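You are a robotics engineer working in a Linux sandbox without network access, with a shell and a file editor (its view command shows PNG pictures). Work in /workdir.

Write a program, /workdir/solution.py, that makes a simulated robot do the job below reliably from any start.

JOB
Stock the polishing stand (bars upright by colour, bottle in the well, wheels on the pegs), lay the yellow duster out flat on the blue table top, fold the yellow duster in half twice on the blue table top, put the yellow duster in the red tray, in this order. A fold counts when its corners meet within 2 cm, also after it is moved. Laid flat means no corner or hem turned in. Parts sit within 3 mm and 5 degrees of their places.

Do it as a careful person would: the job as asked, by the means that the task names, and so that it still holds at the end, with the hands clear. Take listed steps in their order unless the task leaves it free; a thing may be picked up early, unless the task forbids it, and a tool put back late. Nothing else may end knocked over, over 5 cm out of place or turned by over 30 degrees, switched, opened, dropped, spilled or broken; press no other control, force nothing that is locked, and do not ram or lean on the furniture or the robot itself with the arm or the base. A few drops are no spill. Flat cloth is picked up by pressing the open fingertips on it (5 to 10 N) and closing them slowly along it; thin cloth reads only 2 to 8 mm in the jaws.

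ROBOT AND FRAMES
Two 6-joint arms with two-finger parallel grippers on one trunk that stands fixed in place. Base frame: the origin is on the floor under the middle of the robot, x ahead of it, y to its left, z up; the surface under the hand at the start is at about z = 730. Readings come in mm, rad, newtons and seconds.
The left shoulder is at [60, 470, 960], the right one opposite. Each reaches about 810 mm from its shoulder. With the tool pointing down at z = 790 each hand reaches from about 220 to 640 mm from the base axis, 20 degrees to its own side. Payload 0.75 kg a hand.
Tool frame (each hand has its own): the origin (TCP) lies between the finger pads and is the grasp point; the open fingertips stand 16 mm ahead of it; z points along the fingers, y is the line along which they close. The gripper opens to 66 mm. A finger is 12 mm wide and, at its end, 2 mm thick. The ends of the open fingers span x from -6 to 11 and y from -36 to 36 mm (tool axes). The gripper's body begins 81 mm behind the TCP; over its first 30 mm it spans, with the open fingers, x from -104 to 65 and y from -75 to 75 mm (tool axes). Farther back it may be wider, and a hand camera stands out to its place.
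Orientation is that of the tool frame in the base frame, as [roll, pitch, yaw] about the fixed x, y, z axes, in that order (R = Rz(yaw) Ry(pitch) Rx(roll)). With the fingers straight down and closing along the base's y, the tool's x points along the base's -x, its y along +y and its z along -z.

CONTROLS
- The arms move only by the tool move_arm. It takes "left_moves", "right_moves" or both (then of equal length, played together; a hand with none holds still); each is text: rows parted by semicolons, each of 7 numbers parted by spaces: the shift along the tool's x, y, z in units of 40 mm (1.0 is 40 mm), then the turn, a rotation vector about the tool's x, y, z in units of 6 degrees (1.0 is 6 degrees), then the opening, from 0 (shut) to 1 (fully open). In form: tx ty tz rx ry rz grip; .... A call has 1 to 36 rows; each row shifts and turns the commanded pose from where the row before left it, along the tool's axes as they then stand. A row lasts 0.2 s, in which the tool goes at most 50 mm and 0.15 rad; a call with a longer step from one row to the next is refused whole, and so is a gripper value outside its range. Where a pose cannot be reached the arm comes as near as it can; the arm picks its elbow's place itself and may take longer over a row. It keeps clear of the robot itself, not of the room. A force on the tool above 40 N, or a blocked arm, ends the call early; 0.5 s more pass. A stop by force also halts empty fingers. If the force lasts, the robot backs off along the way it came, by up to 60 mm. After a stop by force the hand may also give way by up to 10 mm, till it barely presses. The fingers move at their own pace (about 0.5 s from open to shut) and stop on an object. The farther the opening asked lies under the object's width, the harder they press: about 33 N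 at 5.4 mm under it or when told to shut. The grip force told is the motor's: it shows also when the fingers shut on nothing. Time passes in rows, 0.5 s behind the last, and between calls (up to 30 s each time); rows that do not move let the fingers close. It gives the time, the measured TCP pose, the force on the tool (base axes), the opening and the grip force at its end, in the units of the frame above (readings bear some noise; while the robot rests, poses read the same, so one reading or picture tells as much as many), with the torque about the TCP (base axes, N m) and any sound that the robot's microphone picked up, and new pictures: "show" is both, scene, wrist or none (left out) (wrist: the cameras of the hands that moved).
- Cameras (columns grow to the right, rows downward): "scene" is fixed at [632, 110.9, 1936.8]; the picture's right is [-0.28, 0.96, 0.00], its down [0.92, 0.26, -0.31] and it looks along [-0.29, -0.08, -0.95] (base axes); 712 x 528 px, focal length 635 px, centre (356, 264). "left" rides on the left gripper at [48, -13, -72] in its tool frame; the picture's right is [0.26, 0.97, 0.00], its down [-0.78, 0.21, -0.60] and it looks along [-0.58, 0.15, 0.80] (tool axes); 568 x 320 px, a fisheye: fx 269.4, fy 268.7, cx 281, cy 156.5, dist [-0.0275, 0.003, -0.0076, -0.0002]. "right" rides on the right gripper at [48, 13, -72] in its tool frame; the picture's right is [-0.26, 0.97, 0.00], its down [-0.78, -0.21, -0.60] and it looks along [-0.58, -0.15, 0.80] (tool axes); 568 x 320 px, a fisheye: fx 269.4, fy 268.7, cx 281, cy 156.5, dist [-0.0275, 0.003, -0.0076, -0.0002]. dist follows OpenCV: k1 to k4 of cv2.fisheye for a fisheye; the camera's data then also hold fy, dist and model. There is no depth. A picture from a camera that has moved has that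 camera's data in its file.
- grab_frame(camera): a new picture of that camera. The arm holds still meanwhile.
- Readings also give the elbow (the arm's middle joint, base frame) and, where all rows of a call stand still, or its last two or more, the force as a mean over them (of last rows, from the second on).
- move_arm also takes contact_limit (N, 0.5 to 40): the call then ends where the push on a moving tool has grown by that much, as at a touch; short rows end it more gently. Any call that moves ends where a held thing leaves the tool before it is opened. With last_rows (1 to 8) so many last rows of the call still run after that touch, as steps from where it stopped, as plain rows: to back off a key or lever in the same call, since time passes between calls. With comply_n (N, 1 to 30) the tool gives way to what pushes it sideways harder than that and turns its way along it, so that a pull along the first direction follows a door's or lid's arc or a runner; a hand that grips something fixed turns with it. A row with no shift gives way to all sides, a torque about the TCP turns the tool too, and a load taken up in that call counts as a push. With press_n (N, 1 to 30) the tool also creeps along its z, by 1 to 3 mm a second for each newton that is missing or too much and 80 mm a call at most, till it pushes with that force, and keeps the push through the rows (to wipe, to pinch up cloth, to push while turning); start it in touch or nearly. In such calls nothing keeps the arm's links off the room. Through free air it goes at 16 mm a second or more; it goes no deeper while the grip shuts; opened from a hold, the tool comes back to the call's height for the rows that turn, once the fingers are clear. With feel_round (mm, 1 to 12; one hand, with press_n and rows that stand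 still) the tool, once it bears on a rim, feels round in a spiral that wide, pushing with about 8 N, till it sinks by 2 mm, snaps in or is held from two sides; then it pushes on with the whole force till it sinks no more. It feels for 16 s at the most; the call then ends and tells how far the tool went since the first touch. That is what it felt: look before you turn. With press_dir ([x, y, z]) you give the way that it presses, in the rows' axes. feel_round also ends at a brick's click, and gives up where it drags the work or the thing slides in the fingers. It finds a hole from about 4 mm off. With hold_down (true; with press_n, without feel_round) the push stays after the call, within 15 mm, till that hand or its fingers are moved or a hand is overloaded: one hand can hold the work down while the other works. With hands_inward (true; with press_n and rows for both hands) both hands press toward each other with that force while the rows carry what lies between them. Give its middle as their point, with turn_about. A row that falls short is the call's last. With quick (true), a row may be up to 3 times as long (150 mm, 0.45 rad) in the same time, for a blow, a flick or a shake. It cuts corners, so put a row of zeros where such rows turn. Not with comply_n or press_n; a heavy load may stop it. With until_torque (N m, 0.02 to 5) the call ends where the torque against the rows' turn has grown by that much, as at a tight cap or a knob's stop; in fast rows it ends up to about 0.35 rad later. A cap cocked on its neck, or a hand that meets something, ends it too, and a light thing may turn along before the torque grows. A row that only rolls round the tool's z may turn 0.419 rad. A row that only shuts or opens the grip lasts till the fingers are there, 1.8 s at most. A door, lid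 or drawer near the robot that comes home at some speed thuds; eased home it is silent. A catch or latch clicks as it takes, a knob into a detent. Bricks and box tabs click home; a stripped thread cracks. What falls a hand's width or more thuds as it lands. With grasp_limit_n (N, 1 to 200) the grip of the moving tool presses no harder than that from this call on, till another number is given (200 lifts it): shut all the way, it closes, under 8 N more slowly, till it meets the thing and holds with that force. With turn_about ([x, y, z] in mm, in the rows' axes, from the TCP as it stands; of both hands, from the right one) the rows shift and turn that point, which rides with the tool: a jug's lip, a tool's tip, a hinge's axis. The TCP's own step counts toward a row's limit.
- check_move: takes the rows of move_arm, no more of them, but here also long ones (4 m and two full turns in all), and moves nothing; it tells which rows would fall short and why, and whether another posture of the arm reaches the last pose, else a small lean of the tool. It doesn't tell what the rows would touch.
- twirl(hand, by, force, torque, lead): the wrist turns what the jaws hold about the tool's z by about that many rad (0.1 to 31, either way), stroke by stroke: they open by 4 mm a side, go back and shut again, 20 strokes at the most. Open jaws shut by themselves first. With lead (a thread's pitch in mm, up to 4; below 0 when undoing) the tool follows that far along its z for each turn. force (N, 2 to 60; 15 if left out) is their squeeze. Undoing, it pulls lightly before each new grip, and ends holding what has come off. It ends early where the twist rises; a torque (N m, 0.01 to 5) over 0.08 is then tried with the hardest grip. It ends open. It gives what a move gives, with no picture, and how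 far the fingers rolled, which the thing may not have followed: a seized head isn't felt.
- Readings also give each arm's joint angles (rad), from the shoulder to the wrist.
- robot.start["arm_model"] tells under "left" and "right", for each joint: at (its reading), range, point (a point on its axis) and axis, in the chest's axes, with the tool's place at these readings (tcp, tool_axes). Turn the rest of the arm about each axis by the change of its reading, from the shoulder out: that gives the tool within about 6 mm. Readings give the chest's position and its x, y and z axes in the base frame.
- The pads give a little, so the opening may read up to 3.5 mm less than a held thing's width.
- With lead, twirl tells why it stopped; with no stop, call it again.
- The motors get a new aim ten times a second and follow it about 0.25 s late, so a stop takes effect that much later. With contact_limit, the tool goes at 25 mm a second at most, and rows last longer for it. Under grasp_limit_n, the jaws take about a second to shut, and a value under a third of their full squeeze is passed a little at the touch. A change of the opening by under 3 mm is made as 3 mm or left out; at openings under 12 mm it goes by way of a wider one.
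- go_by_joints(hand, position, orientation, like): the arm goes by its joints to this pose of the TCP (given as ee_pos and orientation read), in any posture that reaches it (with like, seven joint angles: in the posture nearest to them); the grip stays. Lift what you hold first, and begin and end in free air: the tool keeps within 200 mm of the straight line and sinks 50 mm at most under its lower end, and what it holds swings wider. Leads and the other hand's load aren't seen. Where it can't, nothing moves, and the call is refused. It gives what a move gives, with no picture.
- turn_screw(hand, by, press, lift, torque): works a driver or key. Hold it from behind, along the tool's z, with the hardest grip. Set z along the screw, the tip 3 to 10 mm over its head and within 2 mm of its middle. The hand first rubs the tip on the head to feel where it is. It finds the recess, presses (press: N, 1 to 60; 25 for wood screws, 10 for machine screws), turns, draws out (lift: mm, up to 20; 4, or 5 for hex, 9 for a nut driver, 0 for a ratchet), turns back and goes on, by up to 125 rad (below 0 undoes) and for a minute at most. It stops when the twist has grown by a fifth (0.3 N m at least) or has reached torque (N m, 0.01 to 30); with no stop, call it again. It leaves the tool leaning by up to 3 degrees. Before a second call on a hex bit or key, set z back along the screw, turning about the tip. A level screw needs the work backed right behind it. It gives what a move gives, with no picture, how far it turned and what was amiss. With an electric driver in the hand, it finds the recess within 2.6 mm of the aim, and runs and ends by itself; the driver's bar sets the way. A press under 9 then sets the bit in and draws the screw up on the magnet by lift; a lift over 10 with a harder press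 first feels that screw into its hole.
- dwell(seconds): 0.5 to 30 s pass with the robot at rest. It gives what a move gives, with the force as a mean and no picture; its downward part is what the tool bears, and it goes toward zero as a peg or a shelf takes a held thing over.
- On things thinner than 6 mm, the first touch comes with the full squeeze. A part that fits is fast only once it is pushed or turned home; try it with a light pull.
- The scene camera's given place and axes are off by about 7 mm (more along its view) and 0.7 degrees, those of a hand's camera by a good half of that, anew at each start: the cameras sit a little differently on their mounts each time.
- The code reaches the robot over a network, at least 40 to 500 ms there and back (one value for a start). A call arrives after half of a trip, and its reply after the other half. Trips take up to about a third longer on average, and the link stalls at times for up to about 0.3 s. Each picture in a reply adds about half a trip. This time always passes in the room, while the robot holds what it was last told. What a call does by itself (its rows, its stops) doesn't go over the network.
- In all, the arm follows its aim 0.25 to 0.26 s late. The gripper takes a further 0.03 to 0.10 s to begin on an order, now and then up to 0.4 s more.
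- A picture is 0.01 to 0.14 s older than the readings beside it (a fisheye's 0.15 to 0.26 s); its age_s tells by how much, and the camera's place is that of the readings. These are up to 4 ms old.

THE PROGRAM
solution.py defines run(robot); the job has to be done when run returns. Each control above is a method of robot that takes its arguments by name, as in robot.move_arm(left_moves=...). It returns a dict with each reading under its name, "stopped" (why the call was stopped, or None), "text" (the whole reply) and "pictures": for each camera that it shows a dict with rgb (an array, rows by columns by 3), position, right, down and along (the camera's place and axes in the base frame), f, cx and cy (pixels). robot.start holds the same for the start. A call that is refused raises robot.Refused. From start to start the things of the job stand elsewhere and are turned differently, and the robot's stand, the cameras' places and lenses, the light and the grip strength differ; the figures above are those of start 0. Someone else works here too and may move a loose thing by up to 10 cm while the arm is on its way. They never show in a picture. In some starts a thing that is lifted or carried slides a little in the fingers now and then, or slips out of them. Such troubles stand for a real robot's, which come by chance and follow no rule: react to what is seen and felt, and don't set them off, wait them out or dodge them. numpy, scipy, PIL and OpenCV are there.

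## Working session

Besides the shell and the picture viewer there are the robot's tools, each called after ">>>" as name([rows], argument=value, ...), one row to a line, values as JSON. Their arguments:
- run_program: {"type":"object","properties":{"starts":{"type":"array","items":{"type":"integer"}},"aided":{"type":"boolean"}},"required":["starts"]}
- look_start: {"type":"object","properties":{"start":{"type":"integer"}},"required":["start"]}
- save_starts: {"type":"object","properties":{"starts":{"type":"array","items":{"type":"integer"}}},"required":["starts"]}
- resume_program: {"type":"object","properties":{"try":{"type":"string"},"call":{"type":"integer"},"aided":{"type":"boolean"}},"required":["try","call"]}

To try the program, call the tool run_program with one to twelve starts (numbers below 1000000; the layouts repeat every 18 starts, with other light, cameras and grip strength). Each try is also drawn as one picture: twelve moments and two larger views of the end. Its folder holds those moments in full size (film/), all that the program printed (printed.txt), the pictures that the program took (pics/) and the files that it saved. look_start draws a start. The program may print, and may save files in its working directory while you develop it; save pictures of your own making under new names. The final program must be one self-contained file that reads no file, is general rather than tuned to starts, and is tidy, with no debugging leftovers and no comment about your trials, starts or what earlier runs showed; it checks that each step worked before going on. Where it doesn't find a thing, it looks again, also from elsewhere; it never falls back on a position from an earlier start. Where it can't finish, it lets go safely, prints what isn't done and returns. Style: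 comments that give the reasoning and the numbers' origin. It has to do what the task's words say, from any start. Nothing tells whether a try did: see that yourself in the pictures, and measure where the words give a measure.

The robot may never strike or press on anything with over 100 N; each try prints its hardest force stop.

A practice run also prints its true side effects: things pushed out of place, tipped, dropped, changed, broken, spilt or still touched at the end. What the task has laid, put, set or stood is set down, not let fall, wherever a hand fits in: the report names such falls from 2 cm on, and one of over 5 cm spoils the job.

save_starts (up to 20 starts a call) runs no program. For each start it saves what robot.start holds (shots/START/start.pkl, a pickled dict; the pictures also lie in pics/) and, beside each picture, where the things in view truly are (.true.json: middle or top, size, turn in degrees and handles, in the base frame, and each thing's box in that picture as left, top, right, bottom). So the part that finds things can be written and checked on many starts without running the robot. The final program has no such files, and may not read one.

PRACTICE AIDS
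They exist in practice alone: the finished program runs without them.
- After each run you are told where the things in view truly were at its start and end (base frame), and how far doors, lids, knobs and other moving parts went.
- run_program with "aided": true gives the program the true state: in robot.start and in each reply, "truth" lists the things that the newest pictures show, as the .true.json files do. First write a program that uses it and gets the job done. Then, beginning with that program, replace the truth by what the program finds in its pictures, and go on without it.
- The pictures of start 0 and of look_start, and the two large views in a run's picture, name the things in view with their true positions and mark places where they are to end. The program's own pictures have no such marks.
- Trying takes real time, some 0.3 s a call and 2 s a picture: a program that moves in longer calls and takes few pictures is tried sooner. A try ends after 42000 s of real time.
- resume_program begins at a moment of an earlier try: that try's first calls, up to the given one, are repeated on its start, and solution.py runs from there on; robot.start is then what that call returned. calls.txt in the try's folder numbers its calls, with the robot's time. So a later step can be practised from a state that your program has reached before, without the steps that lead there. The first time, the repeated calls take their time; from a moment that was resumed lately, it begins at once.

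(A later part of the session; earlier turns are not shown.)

```bash
cd /workdir && cat src/55_cloth.py src/70_duster.py
```

```text
# ---------------------------------------------------------------- seeing the duster

SIDE = 292.0                            # of the square duster, measured in pictures of it lying flat
STEP = 2.0
BLUNT = 10.0                            # a corner that stays so far inside the square is turned in
SHORTEST_HEM = 85.0                     # on less there is no room for both hands


def cross(a, b):
    return a[..., 0] * b[..., 1] - a[..., 1] * b[..., 0]


def meeting(first, second):
    """Where two lines, a point and a direction each, cross."""
    (a, u), (b, v) = first, second
    return a + u * cross(b - a, v) / (cross(u, v) + 1e-9)


class Corner:
    """A point of the outline with the directions of the two borders that leave it."""

    def __init__(self, point, legs, bow, view):
        self.point, self.legs = point, legs
        self.inward = unit(legs[0] + legs[1])
        self.angle = np.arccos(np.clip(legs[0] @ legs[1], -1, 1))
        # How unlike the duster's own corner it is, whose hems run straight and at a right angle: 1 to 2 for those.
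        self.doubt = abs(self.angle - np.pi / 2) / (10 * DEG) + bow / 2
        # Folds make corners too, but mostly blunt ones, and their bulges are unevenly lit.
        grid = np.array([(a, b, 1) for a in range(5, 50, 3) for b in range(5, 50, 3) if a + b < 62], float)
        shade = np.log(view.colours(view.project(grid @ [[*legs[0], 0], [*legs[1], 0], at(point, 2)]), 0.5)[:, :2].mean(1) + 4)
        uneven = np.std(shade - grid @ np.linalg.lstsq(grid, shade, rcond=None)[0])
        self.chance = 1 / (1 + np.exp(max(0.0, self.angle - np.pi / 2) / (10 * DEG)) * (uneven / 0.06) ** 1.6)

    @property
    def clean(self):
        return self.doubt < 3.3

    def inside(self, depth):
        return self.point + depth * self.inward


class Hem:
    """A straight stretch of the outline from a corner on; a whole one ends at the next corner."""

    def __init__(self, start, end, side, whole, chance=1.0, doubt=0.0):
        self.start, self.end, self.whole, self.chance, self.doubt = start, end, whole, chance, doubt
        self.way, self.length = unit(end - start), norm(end - start)
        self.inward = side * left_of(self.way)


class Cloth:
    """The duster's outline on the table, counterclockwise, with a point every STEP mm."""

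    def __init__(self, view, blob, height):
        self.view = view
        contours = cv2.findContours(blob.astype(np.uint8), cv2.RETR_EXTERNAL, cv2.CHAIN_APPROX_NONE)[0]
        pixels = gaussian_filter1d(max(contours, key=len)[:, 0].astype(float), 1.0, axis=0, mode="wrap")
        pixels = self.on_edge(pixels)
        points = view.lift(pixels, height)[:, :2]
        if cross(points, np.roll(points, -1, 0)).sum() < 0:
            points = points[::-1]
        along = np.r_[0, np.cumsum(norm(points - np.roll(points, -1, 0)))]
        self.outline = np.array([np.interp(np.arange(0, along[-1], STEP), along[:-1], axis) for axis in points.T]).T
        self.area = cross(points, np.roll(points, -1, 0)).sum() / 2
        self.middle = view.lift(mask_pixels(blob).mean(0), height)[:2]
        pixels = view.project(np.c_[self.outline, np.full(len(self.outline), TABLE_Z + height)])
        columns, rows = np.rint(pixels).astype(int).T
        self.free = view.shows(pixels) & grown(view.clear, -3)[rows.clip(0, blob.shape[0] - 1),
                                                               columns.clip(0, blob.shape[1] - 1)]

    def on_edge(self, pixels):
        """Move border pixels to where the colour is half way from yellow to its surroundings."""
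        along = unit(np.roll(pixels, -2, 0) - np.roll(pixels, 2, 0))
        normals, offsets = np.c_[-along[:, 1], along[:, 0]], np.arange(-3, 3.1, 0.5)
        yellow = self.view.colours(pixels[:, None] + offsets[:, None] * normals[:, None]) @ (1.0, 0.3, -1.0)
        change = np.diff(yellow, axis=1) ** 2
        shift = change @ (offsets[1:] - 0.25) / (change.sum(1) + 1e-6)
        return pixels + gaussian_filter1d(shift, 1.0, mode="wrap")[:, None] * normals

    def corners(self):
        """The outline's convex bends, sharpest first."""
        points, span = self.outline, int(30 / STEP)
        back, ahead = unit(np.roll(points, span, 0) - points), unit(np.roll(points, -span, 0) - points)
        angles = np.arctan2(cross(ahead, back), np.sum(ahead * back, 1)) % (2 * np.pi)
        found = []
        for k in np.argsort(angles):
            around = np.arange(k - span, k + span + 1) % len(points)
            if angles[k] > 140 * DEG or angles[around].min() < angles[k] or not self.free[around[5:-5]].all():
                continue
            lines, bow = [], 0.0
            for side in (1, -1):
                leg = (k + side * np.arange(int(8 / STEP), int(60 / STEP))) % len(points)
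                leg = points[leg[self.free[leg]]] if self.free[leg].sum() > 8 else points[leg]
                axes = np.linalg.svd(leg - leg.mean(0))[2]
                lines.append((leg.mean(0), axes[0] * np.sign(axes[0] @ (leg.mean(0) - points[k]))))
                bow = max(bow, np.abs((leg - leg.mean(0)) @ axes[1]).max())
            meet = meeting(*lines)
            blunt = norm(meet - points[k])
            found.append(Corner(meet if blunt < 8 else points[k], (lines[0][1], lines[1][1]), max(bow, blunt / 3), self.view))
        return found

    def hems(self):
        """The straight stretches of the outline that begin at a corner."""
        corners, found = [corner for corner in self.corners() if corner.doubt < 4.5], []
        for corner, side in itertools.product(corners, (1, -1)):
            first = np.argmin(norm(self.outline - corner.point))
            indices = (first + side * np.arange(int((SIDE + 24) / STEP))) % len(self.outline)
            run = self.outline[indices] - corner.point
            for k in range(len(run) - 1, int(SHORTEST_HEM / STEP), -1):
                way, length = unit(run[k]), norm(run[k])
                if (np.abs(cross(run[:k], way)).max() < 4 + length / 30 and way @ corner.legs[side < 0] > np.cos(20 * DEG)
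                        and length > SHORTEST_HEM and self.free[indices[:k]].mean() > 0.8):
                    partners = [other for other in corners if norm(other.point - corner.point - run[k]) < 28
                                and norm(other.point - corner.point) > SIDE - 30]
                    if not partners or partners[0].chance < corner.chance:
                        found.append(Hem(corner.point, corner.point + run[k], side, False, corner.chance, corner.doubt))
                    if partners and side > 0:
                        # A fold across the duster has two square corners as well, so a whole hem is less sure.
                        other = partners[0]
                        chance = np.sort([corner.chance, other.chance]) @ (0.3, 0.7) - 0.15
                        found.append(Hem(corner.point, other.point, side, True, chance, max(corner.doubt, other.doubt)))
                    break
        return found

    def rectangle(self):
        """Corners of the rectangle along whose sides most of the outline runs, counterclockwise."""
        points = self.outline[self.free]
        (x, y), size, angle = cv2.minAreaRect(points.astype(np.float32))

        def misses(v):
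            local = np.abs((points - v[:2]) @ rot_z(v[2])[:2, :2])
            return (local - v[3:]).max(1)

        v = least_squares(misses, [x, y, angle * DEG, size[0] / 2, size[1] / 2], loss="cauchy",
                          f_scale=2.0, x_scale=[1, 1, 0.01, 1, 1]).x
        return v[:2] + (v[3:] * [(1, 1), (-1, 1), (-1, -1), (1, -1)]) @ rot_z(v[2])[:2, :2].T

    def frame(self):
        """That rectangle's middle, the direction of its sides that point away from the robot, and its depth and width."""
        corners = self.rectangle()
        sides = np.roll(corners, -1, 0) - corners
        k = np.argmax(unit(sides)[:, 0])
        return corners.mean(0), unit(sides[k]), norm(sides[[k, k - 1]])

    def chord(self, point, way, half_width=12.0):
        """The middle and the length of the cloth's extent along `way` through a point."""
        offsets = self.outline - point
        along = offsets[np.abs(cross(offsets, way)) < half_width] @ way
        if not along.min(initial=0) < 0 < along.max(initial=0):
            raise Lost
        back, front = np.median(along[along < 0]), np.median(along[along > 0])
        return point + (back + front) / 2 * way, front - back

    def edge(self, point, way, half_width):
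        """Where that extent ends."""
        middle, length = self.chord(point, way, half_width)
        return middle + length / 2 * way

    def nearest(self, point):
        return self.outline[np.argmin(norm(self.outline - point))]

    def square(self):
        """Whether the whole square shows, its corners perhaps turned in."""
        return np.abs(sides_of(self.rectangle()) - SIDE).max() < 22

    def quad(self):
        """Where the hems would meet if they ran straight on at each corner of that rectangle."""
        corners, meets = self.rectangle(), []
        for k, corner in enumerate(corners):
            lines = []
            for other in corners[[k - 1, k - 3]]:
                way, offsets = unit(other - corner), self.outline - corner
                along, aside = offsets @ way, cross(way, offsets)
                near = (np.abs(aside) < 25) & (along > 30) & (along < 150)
                fit = least_squares(lambda v: v[0] + v[1] * along[near] / 100 - aside[near], [0, 0], loss="cauchy").x if near.any() else (0, 0)
                lines.append((corner + fit[0] * left_of(way), way + fit[1] / 100 * left_of(way)))
            meets.append(meeting(*lines))
        return np.array(meets)

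    def shortfalls(self):
        """How far the outline stays from each of those points."""
        return np.array([norm(self.outline - corner).min() for corner in self.quad()])

    def sides(self):
        """The hems of that square, less what is turned in at their ends."""
        corners, trims = self.quad(), [1.4 * short * (short > BLUNT) for short in self.shortfalls().clip(0, 35)]
        ways = unit(corners - np.roll(corners, 1, 0))
        return [Hem(corners[k - 1] + trims[k - 1] * ways[k], corners[k] - trims[k] * ways[k], 1, True,
                    1 - 0.6 * (trims[k - 1] > 0) - 0.6 * (trims[k] > 0)) for k in range(4)]

    def flat(self, blunt):
        return (self.area > 0.96 * SIDE ** 2 and np.abs(sides_of(self.rectangle()) - SIDE).max() < 14
                and sides_of(self.quad()).min() > SIDE - 24 and self.shortfalls().max() < blunt)

    def slack_corners(self):
        """The ends of the diagonals that ripples have shortened. The corners' roundness takes 8 mm of a taut one."""
        ends = np.array([self.nearest(corner) for corner in self.quad()])
        return ends[norm(ends - np.roll(ends, 2, 0)) < SIDE * 2 ** 0.5 - 13]

    def folded(self, length):
        """Whether the outline is a neat rectangle, half the duster's side by `length`. A fold's bend takes up to 5 mm,
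        and layers that miss each other by 2 cm add 1 cm or more."""
        size = np.sort(self.frame()[2])
        excess = (size / (SIDE / 2, length) - 1) * SIDE / 2
        return -11 < excess.min() and excess.max() < 10 and self.area > 0.93 * size.prod() and self.shortfalls().max() < 18


def sides_of(corners):
    return norm(corners - np.roll(corners, -1, 0))


def cloth_in(view, height=2.0):
    """The duster as a picture shows it, taken to lie so high over the table; None if it doesn't show."""
    # The arms are known only roughly by their poses. Better, all that is neither duster nor table hides something.
    known, view.clear = view.clear, np.ones_like(view.clear)
    yellow, (u, v) = view.painted("yellow"), (view.chroma - view.reference).transpose(2, 0, 1)
    view.clear = known | grown(grown(yellow | (v - u > -0.2) & (view.light > 22), 2), -2)
    found = blobs(grown(grown(yellow, 2), -2), 300)
    return Cloth(view, found[0], height) if found else None
# ---------------------------------------------------------------- spreading the duster
#
# The duster keeps a crease wherever it is bent back sharply. So a corner that may be turned in is never
# pinched, and the piece in the jaws, which can't turn over, always goes in front when the duster is laid.

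X, Y = np.eye(2)
# A hem is pinched with one finger on the bare table, so that no strip is left over that could turn under.
HEM_DEPTH, HEM_END = SPAN / 2 - 3.5, 15.0
HANG = SIDE - 14                        # of the duster below two such pinches
TRAIL = SIDE * 2 ** 0.5 - 28            # and below one such pinch
LAYER = 2.5                             # the duster's thickness
LONG_GRIP = 185.0                       # hands farther apart than this lean little, and hold most of a hem
OPEN_SHARE = 0.72                       # a duster that covers more of its area can't be lying double
TOE = 15 * DEG                          # bows the hanging duster so that its lower corners point away from the robot


class Spreader(Pincher):
    true_hem = X                        # the direction from the hem that the last lay left free, into the duster
    moves_left = 60                     # it takes about ten to spread it, but luck varies widely

    @property
    def lane(self):
        """From where to where along y the table is free between stand and tray."""
        return self.stand(box_points(*STAND_BOX))[:, 1].max(), self.tray(TRAY)[:, 1].min()

    @property
    def bed(self):
        """The middle of the duster's place: in that lane, as near as platform and table allow."""
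        near = max(PLATFORM_X + 84, self.table.p[0] - TABLE_HALF[0] + 20)
        # The right arm runs out of reach when the table stands far to the left, so keep to the stand's side.
        return np.array([near + SIDE / 2, min(self.lane[0] + SIDE / 2 + 34, np.mean(self.lane))])

    @property
    def farthest(self):
        """How far ahead the fingertips may go, for the rails on the wall."""
        return self.table.p[0] + TABLE_HALF[0] - 46

    def duster(self, height=2.0):
        """The duster's outline in a new picture from above."""
        for _ in range(3):
            view = self.look()
            cloth = cloth_in(view, height)
            if cloth:
                self.find_tray(view)
                return cloth
        raise Lost

    def right_reach(self, points):
        return norm(points - self.right.shoulder[:2])

    def within_reach(self, middle, apart, toe=0.0):
        """Whether both hands, side by side, can hold the duster so far apart about this point."""
        columns, body = self.obstacles(), hand_points(8)
        return all(any(arm.room(pose) > 0.08 and columns.clearance(pose(body)) > 10 and pose(HAND_BODY)[:, 2].min() > TABLE_Z + 15
                       for pose in reaching(arm, middle + side * apart / 2 * np.r_[Y, 0], -side * np.pi / 2,
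                                            least_lean(apart), self.rolls[arm.name] - side * toe))
< truncated lines 276-352 >
..., and the place for the duster's middle, that bring a hem before both hands; or None.
        A turn by over 75 degrees crumples the duster, so a long hem is brought round in stages."""
        needed = -angle_of(hem.inward)
        stages = np.ceil(abs(needed) / (75 * DEG) + 1e-9)
        outline, ends = ((points - cloth.middle) @ rot_z(needed / stages)[:2, :2].T for points in (cloth.outline, np.array([hem.start, hem.end])))
        near = self.bed[0] - SIDE / 2 + 8 if hem.length > LONG_GRIP else PLATFORM_X + 135     # close hands lean apart
        goal = np.array([min(near - (ends if stages == 1 else outline)[:, 0].min(), self.farthest + 10 - outline[:, 0].max()),
                         self.lane[0] + 28 / stages - outline[:, 1].min()])
        helps = self.right_reach(goal + ends).min() < 665 if stages == 1 else hem.length > LONG_GRIP
        fits = goal[1] + outline[:, 1].max() < self.lane[1] + 10 * stages
        return (needed / stages, goal) if helps and fits and (abs(needed) > 10 * DEG or norm(goal - cloth.middle) > 12) else None

    def slide(self, cloth, angle, goal):
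        """Press both open fingertips on the duster's middle, and turn and shift it on the table."""
        arm, parts = self.left, eased(max(abs(angle) / 0.09, norm(goal - cloth.middle) / 8))
        heading = bearing(arm, (goal + cloth.middle) / 2) - angle / 2
        for lean in np.array([0, 9, -9, 18, -18, 27, 36]) * DEG:
            path = [tips_at(at(cloth.middle + part ** 2 * (goal - cloth.middle), 0), heading + part * angle, lean)
                    for part in [0, *parts]]
            if min(arm.room(pose) for pose in [hovering(path[0], 75), *path]) > 0.02:
                break
        note("SLIDE", angle / DEG, cloth.middle, goal, lean / DEG)
        self.touch(arm, path[0], FULL_OPEN, 4)
        self.stroke(arm, [pose.raised(arm.pose.p[2] - path[0].p[2]) for pose in path[1:]], FULL_OPEN, 4)
        self.go(arm, hovering(arm.pose, FLIGHT), speed=15)

    def bring_round(self, cloth, hem):
        angle, goal = self.facing(cloth, hem)
        self.slide(cloth, angle, goal)
        self.true_hem = rot_z(angle)[:2, :2] @ hem.inward

    def likely_tips(self, cloth, repeats):
        """The outline's corners, the most promising to hang the duster from first, after so many trails in a row."""
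        def merit(corner):
            # Only a diagonal is that long, and the duster would hang in the same pleats from either of its ends.
            return corner.chance - (repeats > 0 and norm(cloth.outline - corner.point).max() > 1.25 * SIDE)

        corners, skip = sorted(cloth.corners(), key=merit, reverse=True), repeats % 4 // 2
        return corners[skip:] + corners[:skip]

    def trail(self, cloth, corners, deeper):
        """Hang the duster from the first of these corners that is in reach, which untangles it, and lay it out from there."""
        # It folds most easily along its threads, and those run with the hems.
        places = [(-corner.inward, [(corner.point + (HEM_END + deeper) * leg + (HEM_DEPTH + deeper) * unit(other - other @ leg * leg), leg)
                                    if corner.angle > 70 * DEG else (corner.inside(28 + deeper), leg)
                                    for leg, other in itertools.permutations(corner.legs)])
                  for corner in corners]
        for arm, (out, spots) in itertools.product(self.arms, places + [(X, [(cloth.middle, X), (cloth.middle, Y)])]):
            options = [option for spot, way in spots for option in self.pinch_options(arm, spot, way, (-10, 0, 10), SPAN + deeper)]
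            if options:
                break
        # The tip is to go in front, and the wrist has to be able to turn it there.
        turn = self.trail_course() - angle_of(out)
        pose = min(options, key=lambda option: option[0] + abs(wrap(heading_of(option[1]) + turn + 45 * DEG)), default=(0, None))[1]
        self.pinch(arm, pose, SPAN + deeper)
        if arm is self.left:
            self.lay_trail(-45 * DEG + np.clip(wrap(heading_of(pose) + turn + 45 * DEG), -0.8, 0.8))
        else:                           # only fetch it
            self.carry(arm, [tips(arm) + 380 * UP, at(self.bed - (60, 60), 380)])

    def trail_course(self):
        return max(42 * DEG, np.arccos(min(1.0, (self.farthest - 75 - PLATFORM_X - 130) / TRAIL)))

    def lay_trail(self, heading):
        """Lay what the left hand holds from the near right to the far left. What hangs lowest is always one of
        the duster's own corners, and that comes to lie before both hands."""
        arm, way = self.left, rot_z(self.trail_course())[:2, 0]
        end = np.array([PLATFORM_X + 130, self.bed[1] - 145]) + TRAIL * way
        start, *points = flinging(end, -way, TRAIL - 240, TRAIL - 10, TRAIL + 15)
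        self.carry(arm, [at(tips(arm), max(200, tips(arm)[2] - TABLE_Z)), start - 40 * UP, start], heading, fling=points)
        self.let_go(arm)
        self.true_hem = X

    def pinning(self, point, level, way, width, step):
        """The pose with one fingertip at a point and the other `width` away along `way`, lower by `step`.
        Without that step the hand has the axes `level`."""
        R = rot(np.arctan(step / max(width, 25)) * np.cross(UP, np.r_[way, 0])) @ level
        return Pose(point - R @ PINCH + R[:, 1] * np.sign(R[:2, 1] @ way) * width / 2, R)

    def unroll(self, spot, way, lead, thickness, turns=(0, -15, 15)):
        """Set the shut jaws down `lead` mm before a spot and slide them there. Then one fingertip pins the duster,
        and the other, a layer higher, strokes on along `way`."""
        options = [(*option, arm) for arm in self.arms
                   for option in self.pinch_options(arm, spot + 33 * way, left_of(way), turns, FULL_OPEN)]
        for _, level, arm in sorted(options, key=lambda option: option[0]):
            along = unit(level.R[:2, 1]) * np.sign(level.R[:2, 1] @ way)
            pin = spot + 25 * (way - along)
            first, last = (self.pinning(at(point, thickness), level.R, along, 0, -LAYER) for point in (pin - lead * along, pin))
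            if min(arm.room(first), arm.room(hovering(first, 75))) > 0.02:
                self.park(self.other(arm))
                self.fly(arm, hovering(first, 75), opening=0)
                self.go(arm, first.raised(4), last.raised(4), speed=10)
                self.press(arm, 4, 4 + thickness)
                pin, widths = tips(arm), np.linspace(13, FULL_OPEN, 11)
                self.stroke(arm, [self.pinning(pin, level.R, along, width, -LAYER) for width in widths], widths, 4)
                note("unroll", arm.name, pin - (0, 0, 730), tips(arm) - pin)
                self.go(arm, hovering(arm.pose, FLIGHT), speed=15)
                return
        note("unroll out of reach")

    def iron(self, cloth, corners):
        """Open corners that are turned onto the duster."""
        middle = cloth.quad().mean(0)
        for corner in corners:
            out, short = unit(corner - middle), norm(cloth.nearest(corner) - corner)
            note("IRON", corner, short)
            # The corner's tip lies twice as far in as its fold.
            self.unroll(corner - (2 * short + 15) * out, out, 0, LAYER, range(-45, 46, 15))

    def stretch(self, cloth):
        """Draw out the ripples that would make a fold run askew: press near each slack corner and pull outward."""
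        for corner in cloth.slack_corners():
            out = unit(corner - cloth.middle)
            options = [(*option, arm) for arm in self.arms
                       for option in self.pinch_options(arm, corner - 24 * out, out, range(-90, 90, 30), 0)]
            if options:
                _, end, arm = min(options, key=lambda option: option[0])
                self.park(self.other(arm))
                self.touch(arm, end.moved(np.r_[-18 * out, 0]), 0, 3)
                self.play({arm: [arm.pose.moved(arm.slack + np.r_[step * out, 0]) for step in (4, 9, 14, 18)]}, pressing=True)
                self.go(arm, arm.pose.raised(30), speed=6)      # slowly, since the soft arm springs back as it lifts
                self.let_go(arm)

    def put_down(self, arm):
        """Lay what one hand holds on the duster's place, clear of stand and tray, and let go."""
        end = self.bed - (SIDE / 2 - 30, 95)
        with suppress(Failed):
            if holding(arm) and tips(arm)[2] > TABLE_Z + 60:
                if arm is self.left:
                    return self.lay_trail(None)
                self.carry(arm, [at(end + step * X, height) for step, height in ((190, 300), (120, 220), (20, 60), (0, 12))],
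                           heading_of(arm.pose))
        self.let_go(arm)

    def release(self):
        """Put down whatever the hands hold, and take them out of the picture. The left has more reach and goes last."""
        if holding(self.left) and self.right.width < 16:
            self.let_go(self.right)
            self.park(self.right)
        for arm in sorted(self.arms, key=holding):
            if arm.width < 16 or tips(arm)[2] < TABLE_Z + 55:
                self.put_down(arm)
            self.park(arm)

    def likely_hems(self, cloth, last, sheet):
        """The hems worth pinching after the lay `last`, the most promising first."""
        opened = cloth.area > OPEN_SHARE * SIDE ** 2
        # Where that lay should have left a true hem, it may look less like one.
        trust = {"O": (0.6, 0.6), "F": (0.6, 0.6), "W": (0.2, 0.5)}.get(last, (0.0, 0.0))     # for a part of it, and for all
        # If the duster has come out short, the hem that was held is the one that lies turned in.
        suspect = opened and last in ("W", "L") and not (sheet and cloth.frame()[2][0] > SIDE - 8)

        def merit(hem):
            place = -1 if suspect and hem.inward[0] > 0.7 else hem.inward @ (self.true_hem * (not suspect, 1))
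            return 2 * place + 4 * hem.chance + 3 * hem.whole + min(hem.length, SIDE - 10) / 12 - max(hem.doubt, 2.5)

        # On an open duster any long hem is a better bet than to begin anew.
        hems = [hem for hem in (cloth.sides() if sheet else cloth.hems()) if opened and hem.length > LONG_GRIP
                or hem.chance + trust[int(hem.length > SIDE - 50)] * (hem.inward @ self.true_hem > 0.5) > 0.58]
        return sorted(hems, key=merit, reverse=True)

    def next_move(self, cloth, done, gain):
        """A letter for the move that the duster needs next, and that move. `done` has the letters so far:
        Trail, Walk along a part of a hem, Lay by a whole hem, Forward, Over, Iron, Rotate, Stretch, and ! where one failed.
        `gain` is the share of the duster's area that the last one has brought out."""
        failures, share = done[-6:].count("!"), cloth.area / SIDE ** 2
        lays = "".join(letter for letter in done.split("T")[-1] if letter in "WLFO")
        opened, turned, deeper = share > OPEN_SHARE, lays.endswith(("O", "F")), 3.0 * (failures % 3)
        anew = "T", lambda: self.trail(cloth, self.likely_tips(cloth, done[len(done.rstrip("T!")):].count("T")), 2 * deeper)
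        # A duster that lies double passes for a smaller one, and a lay by its corners only clamps the layers.
        doubled = lays.endswith("LL") and not opened
        if not (done or opened) or doubled or len(lays) + failures >= (14 if opened or turned else 7 if share > 0.6 else 4):
            return anew
        if turned and "R" not in done[-2:] and cloth.outline[:, 0].min() < self.table.p[0] - TABLE_HALF[0] + 4:
            return "R", lambda: self.slide(cloth, 0.0, cloth.middle + 55 * X)      # what looks like a hem is the table's edge
        sheet = share > 0.85 and cloth.square()
        if (sheet or turned) and not done.endswith("I"):
            corners = [corner for corner, short in zip(cloth.quad(), cloth.shortfalls())
                       if BLUNT <= short < 45 and (sheet or corner[0] < cloth.middle[0])]
            if corners:
                return "I", lambda: self.iron(cloth, corners)
        # A corner that ironing hasn't opened is turned under. If a fling doesn't free it, it has to come on top.
        since = done.replace("O", "T").split("T")[-1]
        over = since.count("LI") + since.count("WI") > 1 if sheet else opened and done.endswith(("W", "L")) and abs(gain) < 0.03
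        hems = self.likely_hems(cloth, lays[-1:], sheet)
        for hem in hems:
            for exact, away in itertools.product((True, False) if hem.whole else (False,), (False, True)):
                if away and not (hem.whole or opened and hem.length > LONG_GRIP + 2 * HEM_END):
                    continue
                grip = self.hem_grip(cloth, hem, exact, deeper, away)
                if grip and (away or over):
                    return "F" if away else "O", lambda: self.lay_forward(hem, grip, away)
                if grip:
                    return "L" if hem.whole else "W", lambda: self.lay_back(hem, grip)
                if hem.whole and not exact and hem.inward[0] > 0.8 and not done.endswith("R") and self.facing(cloth, hem):
                    return "R", lambda: self.bring_round(cloth, hem)
        for hem in hems:
            under_way = hem.inward @ self.true_hem > 0.9 > hem.inward[0] and "RRR" not in done[-4:]
            if (under_way or "R" not in done[-2:]) and self.facing(cloth, hem):
                return "R", lambda: self.bring_round(cloth, hem)
        return anew

    def spread(self, done=""):
        """Lay the duster out flat, going on from the moves `done`. Returns its outline.

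        Trailed, it shows a corner with a stretch of its hems. Held there and at a point of one hem, it hangs
        with that corner's other hem free, and so that shows whole when it is laid. By that it is laid out.
        """
        area = 0.0
        while self.moves_left > 0:
            self.moves_left -= 1
            try:
                cloth = self.duster()
                cloth_truth(self, "SPREAD?")
                note("RECT", cloth.frame()[2], cloth.shortfalls(), cloth.area ** .5, [(round(float(k.doubt), 1), round(float(k.chance), 1)) for k in cloth.corners() if k.doubt < 4.5], [(round(h.length), h.whole) for h in cloth.hems()])
                self.done = done  # dbg
                checkpoint(self)
                # A corner that has been ironed open stands up a little, and so looks shorter.
                flat = cloth.flat(BLUNT + 4 * done.endswith(("I", "S")))
                if flat and (done.endswith("S") or not len(cloth.slack_corners())):
                    note("FLAT")
                    return cloth
                letter, move = ("S", lambda: self.stretch(cloth)) if flat else self.next_move(cloth, done, (cloth.area - area) / SIDE ** 2)
                done, area = done + letter, cloth.area
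                note("DOING", done)
                move()
            except Failed:
                done += "!"
            self.release()
        raise Failed("it would not come to lie flat, or not fold neatly")
```

```bash
cd /workdir && cat src/60_hands.py src/00_head.py
```

```text
# ---------------------------------------------------------------- pinching and carrying cloth

PINCH = np.array([TIP_X, 0.0, TIP])     # where the fingertips meet, in the tool frame
SPAN = 36.0                             # the opening with which a pinch begins; from less the cloth slips out
PRESS = 6.0                             # N; with the joints' friction the fingertips then press about 9
TILTS = np.arange(-24, 79, 3) * DEG
# Corner points of the hand: its bracket, the room that this needs as it comes down, rails, camera, wrist and fingers.
HAND_SHAPE = np.vstack([box_points(-104, 0, -42, 42, -111, -81), box_points(-118, 0, -42, 42, -240, -111),
                        box_points(-28, 28, -75, 75, -111, -81), box_points(30, 72, -34, 34, -110, -61),
                        box_points(-45, 45, -45, 45, -260, -140), box_points(-2, 9, -20, 20, TIP, TIP)])


class Lost(Failed):
    """The duster is out of sight, or a hand did not get it, or no longer has it."""

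    def __str__(self):
        return "it was lost from sight or from the hand"


def tips_at(point, heading, lean=0.0, pitch=0.0, roll=0.0):
    """A hand with its fingertips at a point, and the ridge in its jaws along `heading`. The fingers swing from
    straight down by `lean` along the ridge, which leaves the jaws level, and then by `pitch` to its left."""
    R = rot(pitch * rot_z(heading)[:, 0]) @ hand_turn(heading, lean) @ rot_z(-roll)
    return Pose(point - R @ PINCH, R)


def reaching(arm, point, heading, least=-np.inf, roll=0.0):
    """Such poses for each of the TILTS in the arm's plane, with no less lean than `least`."""
    off = bearing(arm, point) - heading
    leans = np.maximum(least, np.arcsin(np.sin(TILTS) * np.cos(off)))
    pitches = np.arctan(np.tan(TILTS) * np.sin(off))
    return [tips_at(point, heading, lean, pitch, roll) for lean, pitch in zip(leans, pitches)]


def least_lean(apart):
    """Hands that face each other have to lean apart by so much, or their brackets meet."""
    return min(36 * DEG, (255 - apart) * 0.22 * DEG)


def tips(arm):
    return arm.pose(PINCH)


def holding(arm):
    return 0.8 < arm.width < 16         # empty jaws read 0, a pinch of the duster 2 and more


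def closing(span, step):
    """Openings, one for each row, that shut the jaws slowly. They take no small steps under 12 mm."""
    return np.r_[np.linspace(span, 13, int(span / step) - 1)[1:], 0, 0]


def angle_of(way):
    return np.arctan2(way[1], way[0])


def left_of(way):
    return np.array([-way[1], way[0]])


def bearing(arm, point):
    """The heading from the shoulder to a point: leaning this way lengthens the reach most."""
    return angle_of(point[:2] - arm.shoulder[:2])


def skid(arm, point):
    """How far a hand slides outward as it presses there and its soft joints give: 5 mm at a reach of 650."""
    out = (point - arm.shoulder) * (1, 1, 0) / 650
    return 5.5 * out * norm(out)


def heading_of(pose):
    """The heading that a hand has when it is set upright by the shortest turn."""
    axis = np.cross(pose.R[:, 2], -UP)
    return angle_of(-rot(unit(axis) * np.arctan2(norm(axis), -pose.R[2, 2])) @ pose.R[:, 0])


def hands_gaps(lefts, rights):
    """The gap between the hands for each pair of these poses: the widest slab that fits between them."""
    yaw = angle_of(lefts[0](PINCH) - rights[0](PINCH))
    normals = np.array([(rot_z(yaw + turn * DEG) @ rot_y(tilt * DEG))[:, 0]
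                        for turn in (-30, 0, 30) for tilt in range(-45, 46, 15)]).T
    left, right = (np.array([pose(HAND_SHAPE) for pose in poses]) @ normals for poses in (lefts, rights))
    return (left.min(1)[:, None] - right.max(1)).max(2)


def forearm_gap(arm, pose, other):
    """How near the other hand, at its pose, is to the axis of this arm's forearm."""
    return norm(np.linspace(*arm.joints_at(arm.solve(pose)), 12)[:, None] - other(HAND_BODY)).min()


def paced(stations, speed):
    """One row of numbers for each row of a move through these stations."""
    lengths = np.r_[0, np.cumsum(norm(np.diff(stations, axis=0)) + 1e-3)]
    marks = lengths[-1] * np.r_[0, eased(lengths[-1] / speed)]
    return np.array([np.interp(marks, lengths, column) for column in np.transpose(stations)]).T


def flinging(end, way, start, run, length):
    """The points, one for each row, at which the fingertips fling out what hangs `length` below them, and lay it down.

    Let straight down, its lower end would as likely turn under as not. So the hands go along `way` for half of its
    swing, from `start` to `run` beyond the `end`, and drop as it whips out ahead of them. Then they draw it back, slowly
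    lest it slide on. The numbers are those that opened the worst curled ends in a model of a hanging chain.
    """
    low = 0.54 * length
    swing = [(start, length + 40), (0.47 * start + 0.53 * run, length + 22), (run, length + 40), (run - 32, min(length, low + 122))]
    drag = paced([(run - 46, low), (0.56 * (run - 46), 0.8 * low), (0.24 * (run - 46), 0.45 * low), (8, 24), (0, 9)], 28)
    return [at(end + step * way, height) for step, height in [*swing, *drag]]


class Pincher(Stocker):
    rolls = None                        # by how much each hand, as it pinched, was turned from facing the other

    def carried(self, arm, options, quick_rows):
        """A path through one of each row's poses: it tilts the hand as little and as smoothly as the reach and
        the things around allow. The first row of `options` is where the hand stands."""
        offs = np.array([rotvec(arm.pose.R @ pose.R.T) for pose in options[0]])
        first = np.argmin(norm(offs))
        columns, body = self.obstacles(), hand_points(8)
        change, calm_rows = np.abs(TILTS - TILTS[:, None]), len(options) - 1 - quick_rows
        totals, rows, choices, joints = 9 * change[first], [], [], []
        for k, poses in enumerate(options[1:], 1):
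            askew = rot(offs[first] * max(0.0, 1 - k / max(12, 0.6 * calm_rows)))     # what the hand is turned otherwise goes out on the way
            rows.append([Pose(pose(PINCH) - askew @ pose.R @ PINCH, askew @ pose.R) for pose in poses])
            joints.append(np.array([arm.solve(pose) for pose in rows[-1]]))
            rooms = np.minimum(joints[-1] - arm.low, arm.high - joints[-1]).min(1)
            gaps = np.array([min(columns.clearance(pose(body)), pose(HAND_BODY)[:, 2].min() - TABLE_Z) for pose in rows[-1]])
            steps = change + 99 * (change > (7 if k <= calm_rows else 19) * DEG)
            if k > calm_rows:           # a joint turns 0.4 rad in a row; for more, the row lasts longer
                steps = steps + 20 * (np.abs(joints[-1][:, None] - joints[-2]).max(2) - 0.36).clip(0)
            choices.append((totals + steps).argmin(1))
            totals = (totals + steps).min(1) + 0.3 * np.abs(TILTS) + 100 * (0.05 - rooms).clip(0) + 0.3 * (15 - gaps).clip(0)
            totals += (0.75 - joints[-1][:, 2]).clip(0)     # with the elbow bent less, under 2 cm of reach are left
        path, k = [], totals.argmin()
        for poses, choice in zip(rows[::-1], choices[::-1]):
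            path.insert(0, poses[k])
            k = choice[k]
        gap, room = min(columns.clearance(pose(body)) for pose in path), min(arm.room(pose) for pose in path)  # dbg
        if gap < 8 or room < 0: note("CARRY TIGHT", arm.name, gap, room)  # dbg
        return path

    def carry(self, arm, points, heading=None, speed=22.0, fling=()):
        """Take the fingertips through the points, and then through those of a `fling`, one in each row.
        By the last of the former the hand is turned to `heading`, or else in line with the arm."""
        points = paced([tips(arm), *points], speed)
        near, far = bearing(arm, points[0]), bearing(arm, points[-1])
        headings = np.linspace(near + wrap(heading_of(arm.pose) - near),
                               far + (0.0 if heading is None else wrap(heading - far)), len(points))
        rows = [*zip(points, headings), *((point, headings[-1]) for point in fling)]
        self.bear({arm: self.carried(arm, [reaching(arm, *row) for row in rows], len(fling))}, len(fling))

    def carry_both(self, middles, apart, speed=22.0, toe=0.0, fling=(), slope=0.0):
        """The same for the middle between both hands' fingertips. By the second point the hands are so far apart
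        and side by side, the line between them rising to the left by the angle `slope`. With `toe` they turn
        the ends of what they hold away from the robot."""
        left, right = tips(self.left), tips(self.right)
        undone = np.maximum(0.0, 1 - np.arange(len(middles) + 1) / 2)
        yaws, spans = undone * wrap(angle_of(left - right) - np.pi / 2), apart + undone * (norm(left - right) - apart)
        slopes = slope + undone * (np.arcsin(unit(left - right)[2]) - slope)
        stations = [*paced(np.c_[[(left + right) / 2, *middles], 200 * yaws, slopes, spans], speed),     # a turn counts 200 mm a rad
                    *((*point, 0.0, slope, apart) for point in fling)]
        paths = {arm: self.carried(arm, [
            reaching(arm, (x, y, z) + side * span / 2 * rot_z(turn / 200) @ (0, np.cos(rise), np.sin(rise)), turn / 200 - side * np.pi / 2,
                     least_lean(span), self.rolls[arm.name] - side * toe)
            for x, y, z, turn, rise, span in stations], len(fling))
            for arm, side in zip(self.arms, (1, -1))}
        gap = min(hands_gaps([a], [b]).min() for a, b in zip(*paths.values()))  # dbg
        if gap < 10: note("HANDS TIGHT", gap)  # dbg
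        self.bear(paths, len(fling))

    def bear(self, paths, quick_rows=0):
        """Play paths, their last rows in a quick call, and make sure that the hands still hold."""
        count = len(next(iter(paths.values()))) - quick_rows
        for part, options in [(slice(count), {})] + [(slice(count, None), {"quick": True})] * (quick_rows > 0):
            if self.play({arm: path[part] for arm, path in paths.items()}, **options):
                raise Lost
            self.check_hold(*paths)

    def check_hold(self, *arms):
        if not all(holding(arm) for arm in arms):
            raise Lost

    def pinch_options(self, arm, spot, along, turns, span):
        """(cost, pose) for the ways to pinch at a spot, with the ridge turned from the direction `along` by
        one of `turns`. Upright and unturned is best."""
        columns, ahead, options = self.obstacles(), bearing(arm, spot), []
        # Nothing else may stand between the fingertips either.
        points = np.vstack([hand_points(span), spaced((TIP_X, TIP_X), (-span / 2, span / 2), (TIP, TIP))])
        for turn, flip in itertools.product(np.multiply(turns, DEG), (0, np.pi)):
            heading = angle_of(along) + turn + flip
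            off = abs(wrap(heading - ahead))
            for lean in np.arange(-36, 37, 6) * DEG if off < 150 * DEG else ():
                pose = tips_at(at(spot, 0), heading, lean)
                if min(arm.room(pose), arm.room(hovering(pose, 75))) > 0.02:
                    gap = min(columns.clearance(pose(points)), columns.clearance(hovering(pose, 75)(points)))
                    if gap > 4:
                        options.append((1.5 * abs(lean) + lean ** 2 + abs(turn) + 0.25 * off - min(gap, 20) / 20, pose))
        return options

    def pinch_pose(self, arm, spot, along, turns=(0,), span=SPAN):
        """The best of those poses, or None."""
        options = self.pinch_options(arm, spot, along, turns, span)
        return min(options, key=lambda option: option[0], default=(0, None))[1]

    def best_pair(self, lefts, rights):
        """Of both hands' options, the cheapest pair (cost, left pose, right pose) that leaves room between the
        hands, and with which the wrists can turn till the hands are side by side; or None."""
        if not lefts or not rights:
            return None
        turn = wrap(np.pi / 2 - angle_of(lefts[0][1](PINCH) - rights[0][1](PINCH)))
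        costs = [np.array([cost + 99 * (abs(wrap(heading_of(pose) - bearing(arm, pose.p)) + turn) > 145 * DEG)
                           for cost, pose in options]) for arm, options in zip(self.arms, (lefts, rights))]
        lefts, rights = ([pose for _, pose in options] for options in (lefts, rights))
        totals = costs[0][:, None] + costs[1] + 99 * (hands_gaps(lefts, rights) < 15) + abs(turn) / 2
        for i, k in zip(*np.unravel_index(totals.argsort(axis=None), totals.shape)):
            if totals[i, k] > 50 or abs(turn) > 112 * DEG:
                return None
            # Closer than 65 mm the robot takes the arms to meet.
            if min(forearm_gap(self.left, lefts[i], rights[k]), forearm_gap(self.right, rights[k], lefts[i])) > 70:
                return totals[i, k], lefts[i], rights[k]
        return None

    def pinch_both(self, left, right, span=SPAN, together=False):
        """Pinch at both poses, the nearer one first, since the other arm reaches over it. Returns their distance.

        Closing `together`, both hands press before either draws the duster out of shape.
        """
        facing = angle_of(left(PINCH) - right(PINCH))
        self.rolls = {"left": heading_of(left) - facing - np.pi, "right": heading_of(right) - facing}
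        for arm, pose in sorted(zip(self.arms, (left, right)), key=lambda pair: pair[1].p[0]):
            if together:
                self.touch(arm, pose.moved(-skid(arm, pose.p)), span, PRESS)
            else:
                self.pinch(arm, pose, span)
        if together:
            # Meanwhile they draw apart a little, or the ridge between them would come out crooked.
            rows = {arm: [(side * 0.6 * rot_z(facing)[:, 0], np.zeros(3), width, arm.side) for width in closing(span, 5)]
                    for arm, side in zip(self.arms, (1, -1))}
            if self.send(rows, {"grasp_limit_n": 200}):
                self.hold_still({arm: 0 for arm in self.arms}, 2)       # the ridge shifting in the jaws can stop them
            note("pinched both", self.left.width, self.right.width)
            self.check_hold(*self.arms)
        return norm(tips(self.left) - tips(self.right))

    def touch(self, arm, pose, span, force):
        """Come down on the table at a pose, the fingers `span` apart."""
        if pose is None or self.fly(arm, hovering(pose, 75), opening=span) or self.go(arm, hovering(pose, 18), speed=15):
            raise Lost
        self.play({arm: [pose.raised(9)]})
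        self.press(arm, force, 8)
        note("pressed", arm.name, tips(arm), arm.pose.p - pose.p, arm.force, "heading", heading_of(pose) / DEG, "lean", np.arccos(min(1, -pose.R[2, 2])) / DEG)

    def stroke(self, arm, path, widths, force):
        """Go through a path on the table while the fingertips keep pressing."""
        self.play({arm: path}, {arm: widths}, pressing=True, press_n=force, press_dir=list(arm.aim_R.T @ -UP), grasp_limit_n=200)

    def pinch(self, arm, pose, span=SPAN):
        """Press the open fingertips on the table at a pose and close them."""
        self.touch(arm, pose, span, PRESS)
        widths = closing(span, 6)
        self.stroke(arm, [arm.pose] * len(widths), widths, PRESS)
        note("pinched", arm.name, arm.pose.p - pose.p, arm.force, arm.width)
        self.check_hold(arm)

    def let_go(self, *arms):
        self.hold_still({arm: 24.0 for arm in arms}, 2)
        self.play({arm: line(arm.pose, hovering(arm.pose, FLIGHT), 15) for arm in arms})
"""Stock the polishing stand, spread the duster, fold it twice and put it in the tray.

Lengths are mm, angles rad, poses in the base frame unless a name says otherwise.
"""
import copy
import itertools
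from contextlib import suppress

import cv2
import numpy as np
from scipy.ndimage import gaussian_filter1d, map_coordinates
from scipy.optimize import least_squares
from scipy.spatial.transform import Rotation

TABLE_Z = 730.0
TABLE_HALF = np.array([240.0, 500.0])
PLATFORM_X, PLATFORM_Z = 182.0, 836.0   # front edge and top of the slab that carries the arms
TIP = 16.0                              # the fingertips stand this far ahead of the TCP
FULL_OPEN = 66.0
UP = np.array([0.0, 0.0, 1.0])
DOWN = np.diag([-1.0, 1.0, -1.0])       # fingers down, closing along y, hand camera on the robot's side
DEG = np.pi / 180


class Failed(Exception):
    """A step could not be done."""


def rot_z(angle):
    c, s = np.cos(angle), np.sin(angle)
    return np.array([[c, -s, 0.0], [s, c, 0.0], [0.0, 0.0, 1.0]])


def rot_y(angle):
    c, s = np.cos(angle), np.sin(angle)
    return np.array([[c, 0.0, s], [0.0, 1.0, 0.0], [-s, 0.0, c]])


def rot(vector):
    return cv2.Rodrigues(np.asarray(vector, float))[0]


def rotvec(matrix):
    return Rotation.from_matrix(matrix).as_rotvec()


def wrap(angle, period=2 * np.pi):
    return (angle + period / 2) % period - period / 2


def unit(vector):
    return vector / (np.linalg.norm(vector, axis=-1, keepdims=True) + 1e-12)


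def norm(vector):
    return np.linalg.norm(vector, axis=-1)


def at(xy, height):
    """The point that lies `height` over the table at xy."""
    return np.array([xy[0], xy[1], TABLE_Z + height])


def hand_turn(yaw, lean=0.0):
    """Tool axes with the jaws level: `lean` swings the fingers from straight down toward heading `yaw`."""
    return rot_z(yaw) @ rot_y(-lean) @ DOWN


class Pose:
    """A rigid placement; `a * b` chains two, `a(points)` carries points into the outer frame."""

    def __init__(self, p=(0.0, 0.0, 0.0), R=np.eye(3)):
        self.p, self.R = np.array(p, float), np.array(R, float)

    def __mul__(self, other):
        return Pose(self(other.p), self.R @ other.R)

    def __call__(self, points):
        return np.asarray(points, float) @ self.R.T + self.p

    def inv(self):
        return Pose(-self.R.T @ self.p, self.R.T)

    def moved(self, shift, turn=(0.0, 0.0, 0.0)):
        """Shifted, and turned about its own origin, along the outer axes."""
        return Pose(self.p + shift, rot(turn) @ self.R)

    def raised(self, height):
        return Pose(self.p + height * UP, self.R)

    def backed(self, distance):
        """Drawn back along its own z."""
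        return Pose(self.p - distance * self.R[:, 2], self.R)

    def toward(self, other, part):
        return self.moved(part * (other.p - self.p), part * rotvec(other.R @ self.R.T))

    @property
    def yaw(self):
        return np.arctan2(self.R[1, 0], self.R[0, 0])


def on_table(x, y, yaw=0.0):
    return Pose((x, y, TABLE_Z), rot_z(yaw))
```

```bash
cd /workdir && sed -n 55,136p src/70_duster.py
```

```text
                       for pose in reaching(arm, middle + side * apart / 2 * np.r_[Y, 0], -side * np.pi / 2,
                                            least_lean(apart), self.rolls[arm.name] - side * toe))
                   for arm, side in zip(self.arms, (1, -1)))

    def hem_grip(self, cloth, hem, exact, deeper=0.0, away=False):
        """Both hands' poses as far apart on a hem as they can get, or None. With the hands side by side the
        hem faces the robot, or else `away` from it. An `exact` grip has both corners with the ridges along the hem."""
        stations = [HEM_END, hem.length - HEM_END]
        if not exact:
            stations += [station for trim in (20, 45, 70) for station in (HEM_END + trim, hem.length - HEM_END - trim)
                         if hem.length - trim > LONG_GRIP + 2 * HEM_END]
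        options, grips = {}, []
        for arm, station in itertools.product(self.arms, stations):
            at_corner = station < 30 or hem.whole and station > hem.length - 30
            spot = cloth.nearest(hem.start + station * hem.way) + (HEM_DEPTH + deeper) * hem.inward
            turns = (-10, 0, 10) if exact else (-10, 0, 10, 80, 90, 100) if at_corner else (-20, -10, 0, 10, 20, 70, 90, 110)
            options[arm, station] = self.pinch_options(arm, spot, hem.way, turns, SPAN)
        for left, right in itertools.permutations(stations, 2):
            if (abs(left - right) > min(LONG_GRIP, hem.length - 2 * HEM_END - 1)
                    and (cross(hem.inward, hem.way) * (left - right) < 0) == away):
                pair = self.best_pair(options[self.left, left], options[self.right, right])
                if pair:
                    grips.append((pair[0] - abs(left - right) / 20, *pair[1:]))
        return min(grips, key=lambda grip: grip[0])[1:] if grips else None

    def take_hem(self, hem, grip):
        """Pinch a hem. Returns how far apart to hold the hands, the y for their middle that keeps the duster
        in its lane, and how long it hangs."""
        note("HEM", hem.start, hem.end, hem.chance, hem.doubt)
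        apart = self.pinch_both(*grip) - 5
        spare = max(0.0, SIDE - 2 * HEM_END - apart)        # of the held hem, beyond the second hand
        corner_right = norm(tips(self.right)[:2] - hem.start) < hem.length / 2
        self.true_hem = X if spare > 0.8 * SIDE or hem.whole else Y if corner_right else -Y
        return apart, self.bed[1] - spare * (0.45 if corner_right else 0.0), np.hypot(HANG, 0.7 * spare)

    def fling(self, points, apart, toe=0.0):
        """Lift what both hands hold to the first of the points, take it through the others and let go."""
        here, start = (tips(self.left) + tips(self.right))[:2] / 2, points[0]
        via = at((2 * here + start[:2]) / 3, 0.5 * (start[2] - TABLE_Z))
        self.carry_both([via, start - 45 * UP, start], apart, toe=toe, fling=points[1:])
        self.let_go(*self.arms)

    def lay_back(self, hem, grip):
        """Take the duster by a hem that faces the robot, and lay it on its place from the far edge to the near one."""
        apart, y, length = self.take_hem(hem, grip)
        end, toe = np.array([self.bed[0] - SIDE / 2 + 30, y]), TOE * (apart > LONG_GRIP)
        run = min(265.0, self.farthest - 70 - end[0])
        while run > 200 and not self.within_reach(at(end + run * X, length + 40), apart, toe):
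            run -= 5
        note("run", run, apart)
        self.fling(flinging(end, X, run - 230, run, length), apart, toe)

    def lay_forward(self, hem, grip, away):
        """Take the duster by a hem and lay it so that the opposite hem lies before the robot.

        If the held hem faces the robot, this turns the duster over, and that hem is laid back on top of it.
        """
        apart, y, length = self.take_hem(hem, grip)
        end = np.array([self.bed[0] + SIDE / 2, y])
        start = max(0.0, end[0] - self.farthest + 30)
        while start < 80 and not (self.within_reach(at(end - start * X, length + 40), apart)
                                  and self.right_reach(end - (start, apart / 2)) < 770):    # nearly straight, it can't fling
            start += 5
        points = flinging(end, -X, start, 205, length)
        limit = end[0] - (0 if away else 95)
        while len(points) > 5 and not (points[-1][0] <= limit and self.within_reach(points[-1], apart)
                                       and self.within_reach(at(points[-1], 14), apart) | (not away)):
            points.pop()
        x, height = points[-1][0], points[-1][2] - TABLE_Z
        rest = [(x, 14)] if away else [(x, 0.7 * height), (x - 20, 0.4 * height), (x - 55, 26), (x - 80, 13)]
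        note("run", start, apart, x, height)
        if height > 14:
            points += list(paced([points[-1], *(at((x, y), height) for x, height in rest)], 24))[1:]
        if apart > LONG_GRIP:
            self.true_hem = X
        self.fling(points, apart)

    def facing(self, cloth, hem):
        """The turn, and the place for the duster's middle, that bring a hem before both hands; or None.
        A turn by over 75 degrees crumples the duster, so a long hem is brought round in stages."""
        needed = -angle_of(hem.inward)
        stages = np.ceil(abs(needed) / (75 * DEG) + 1e-9)
```

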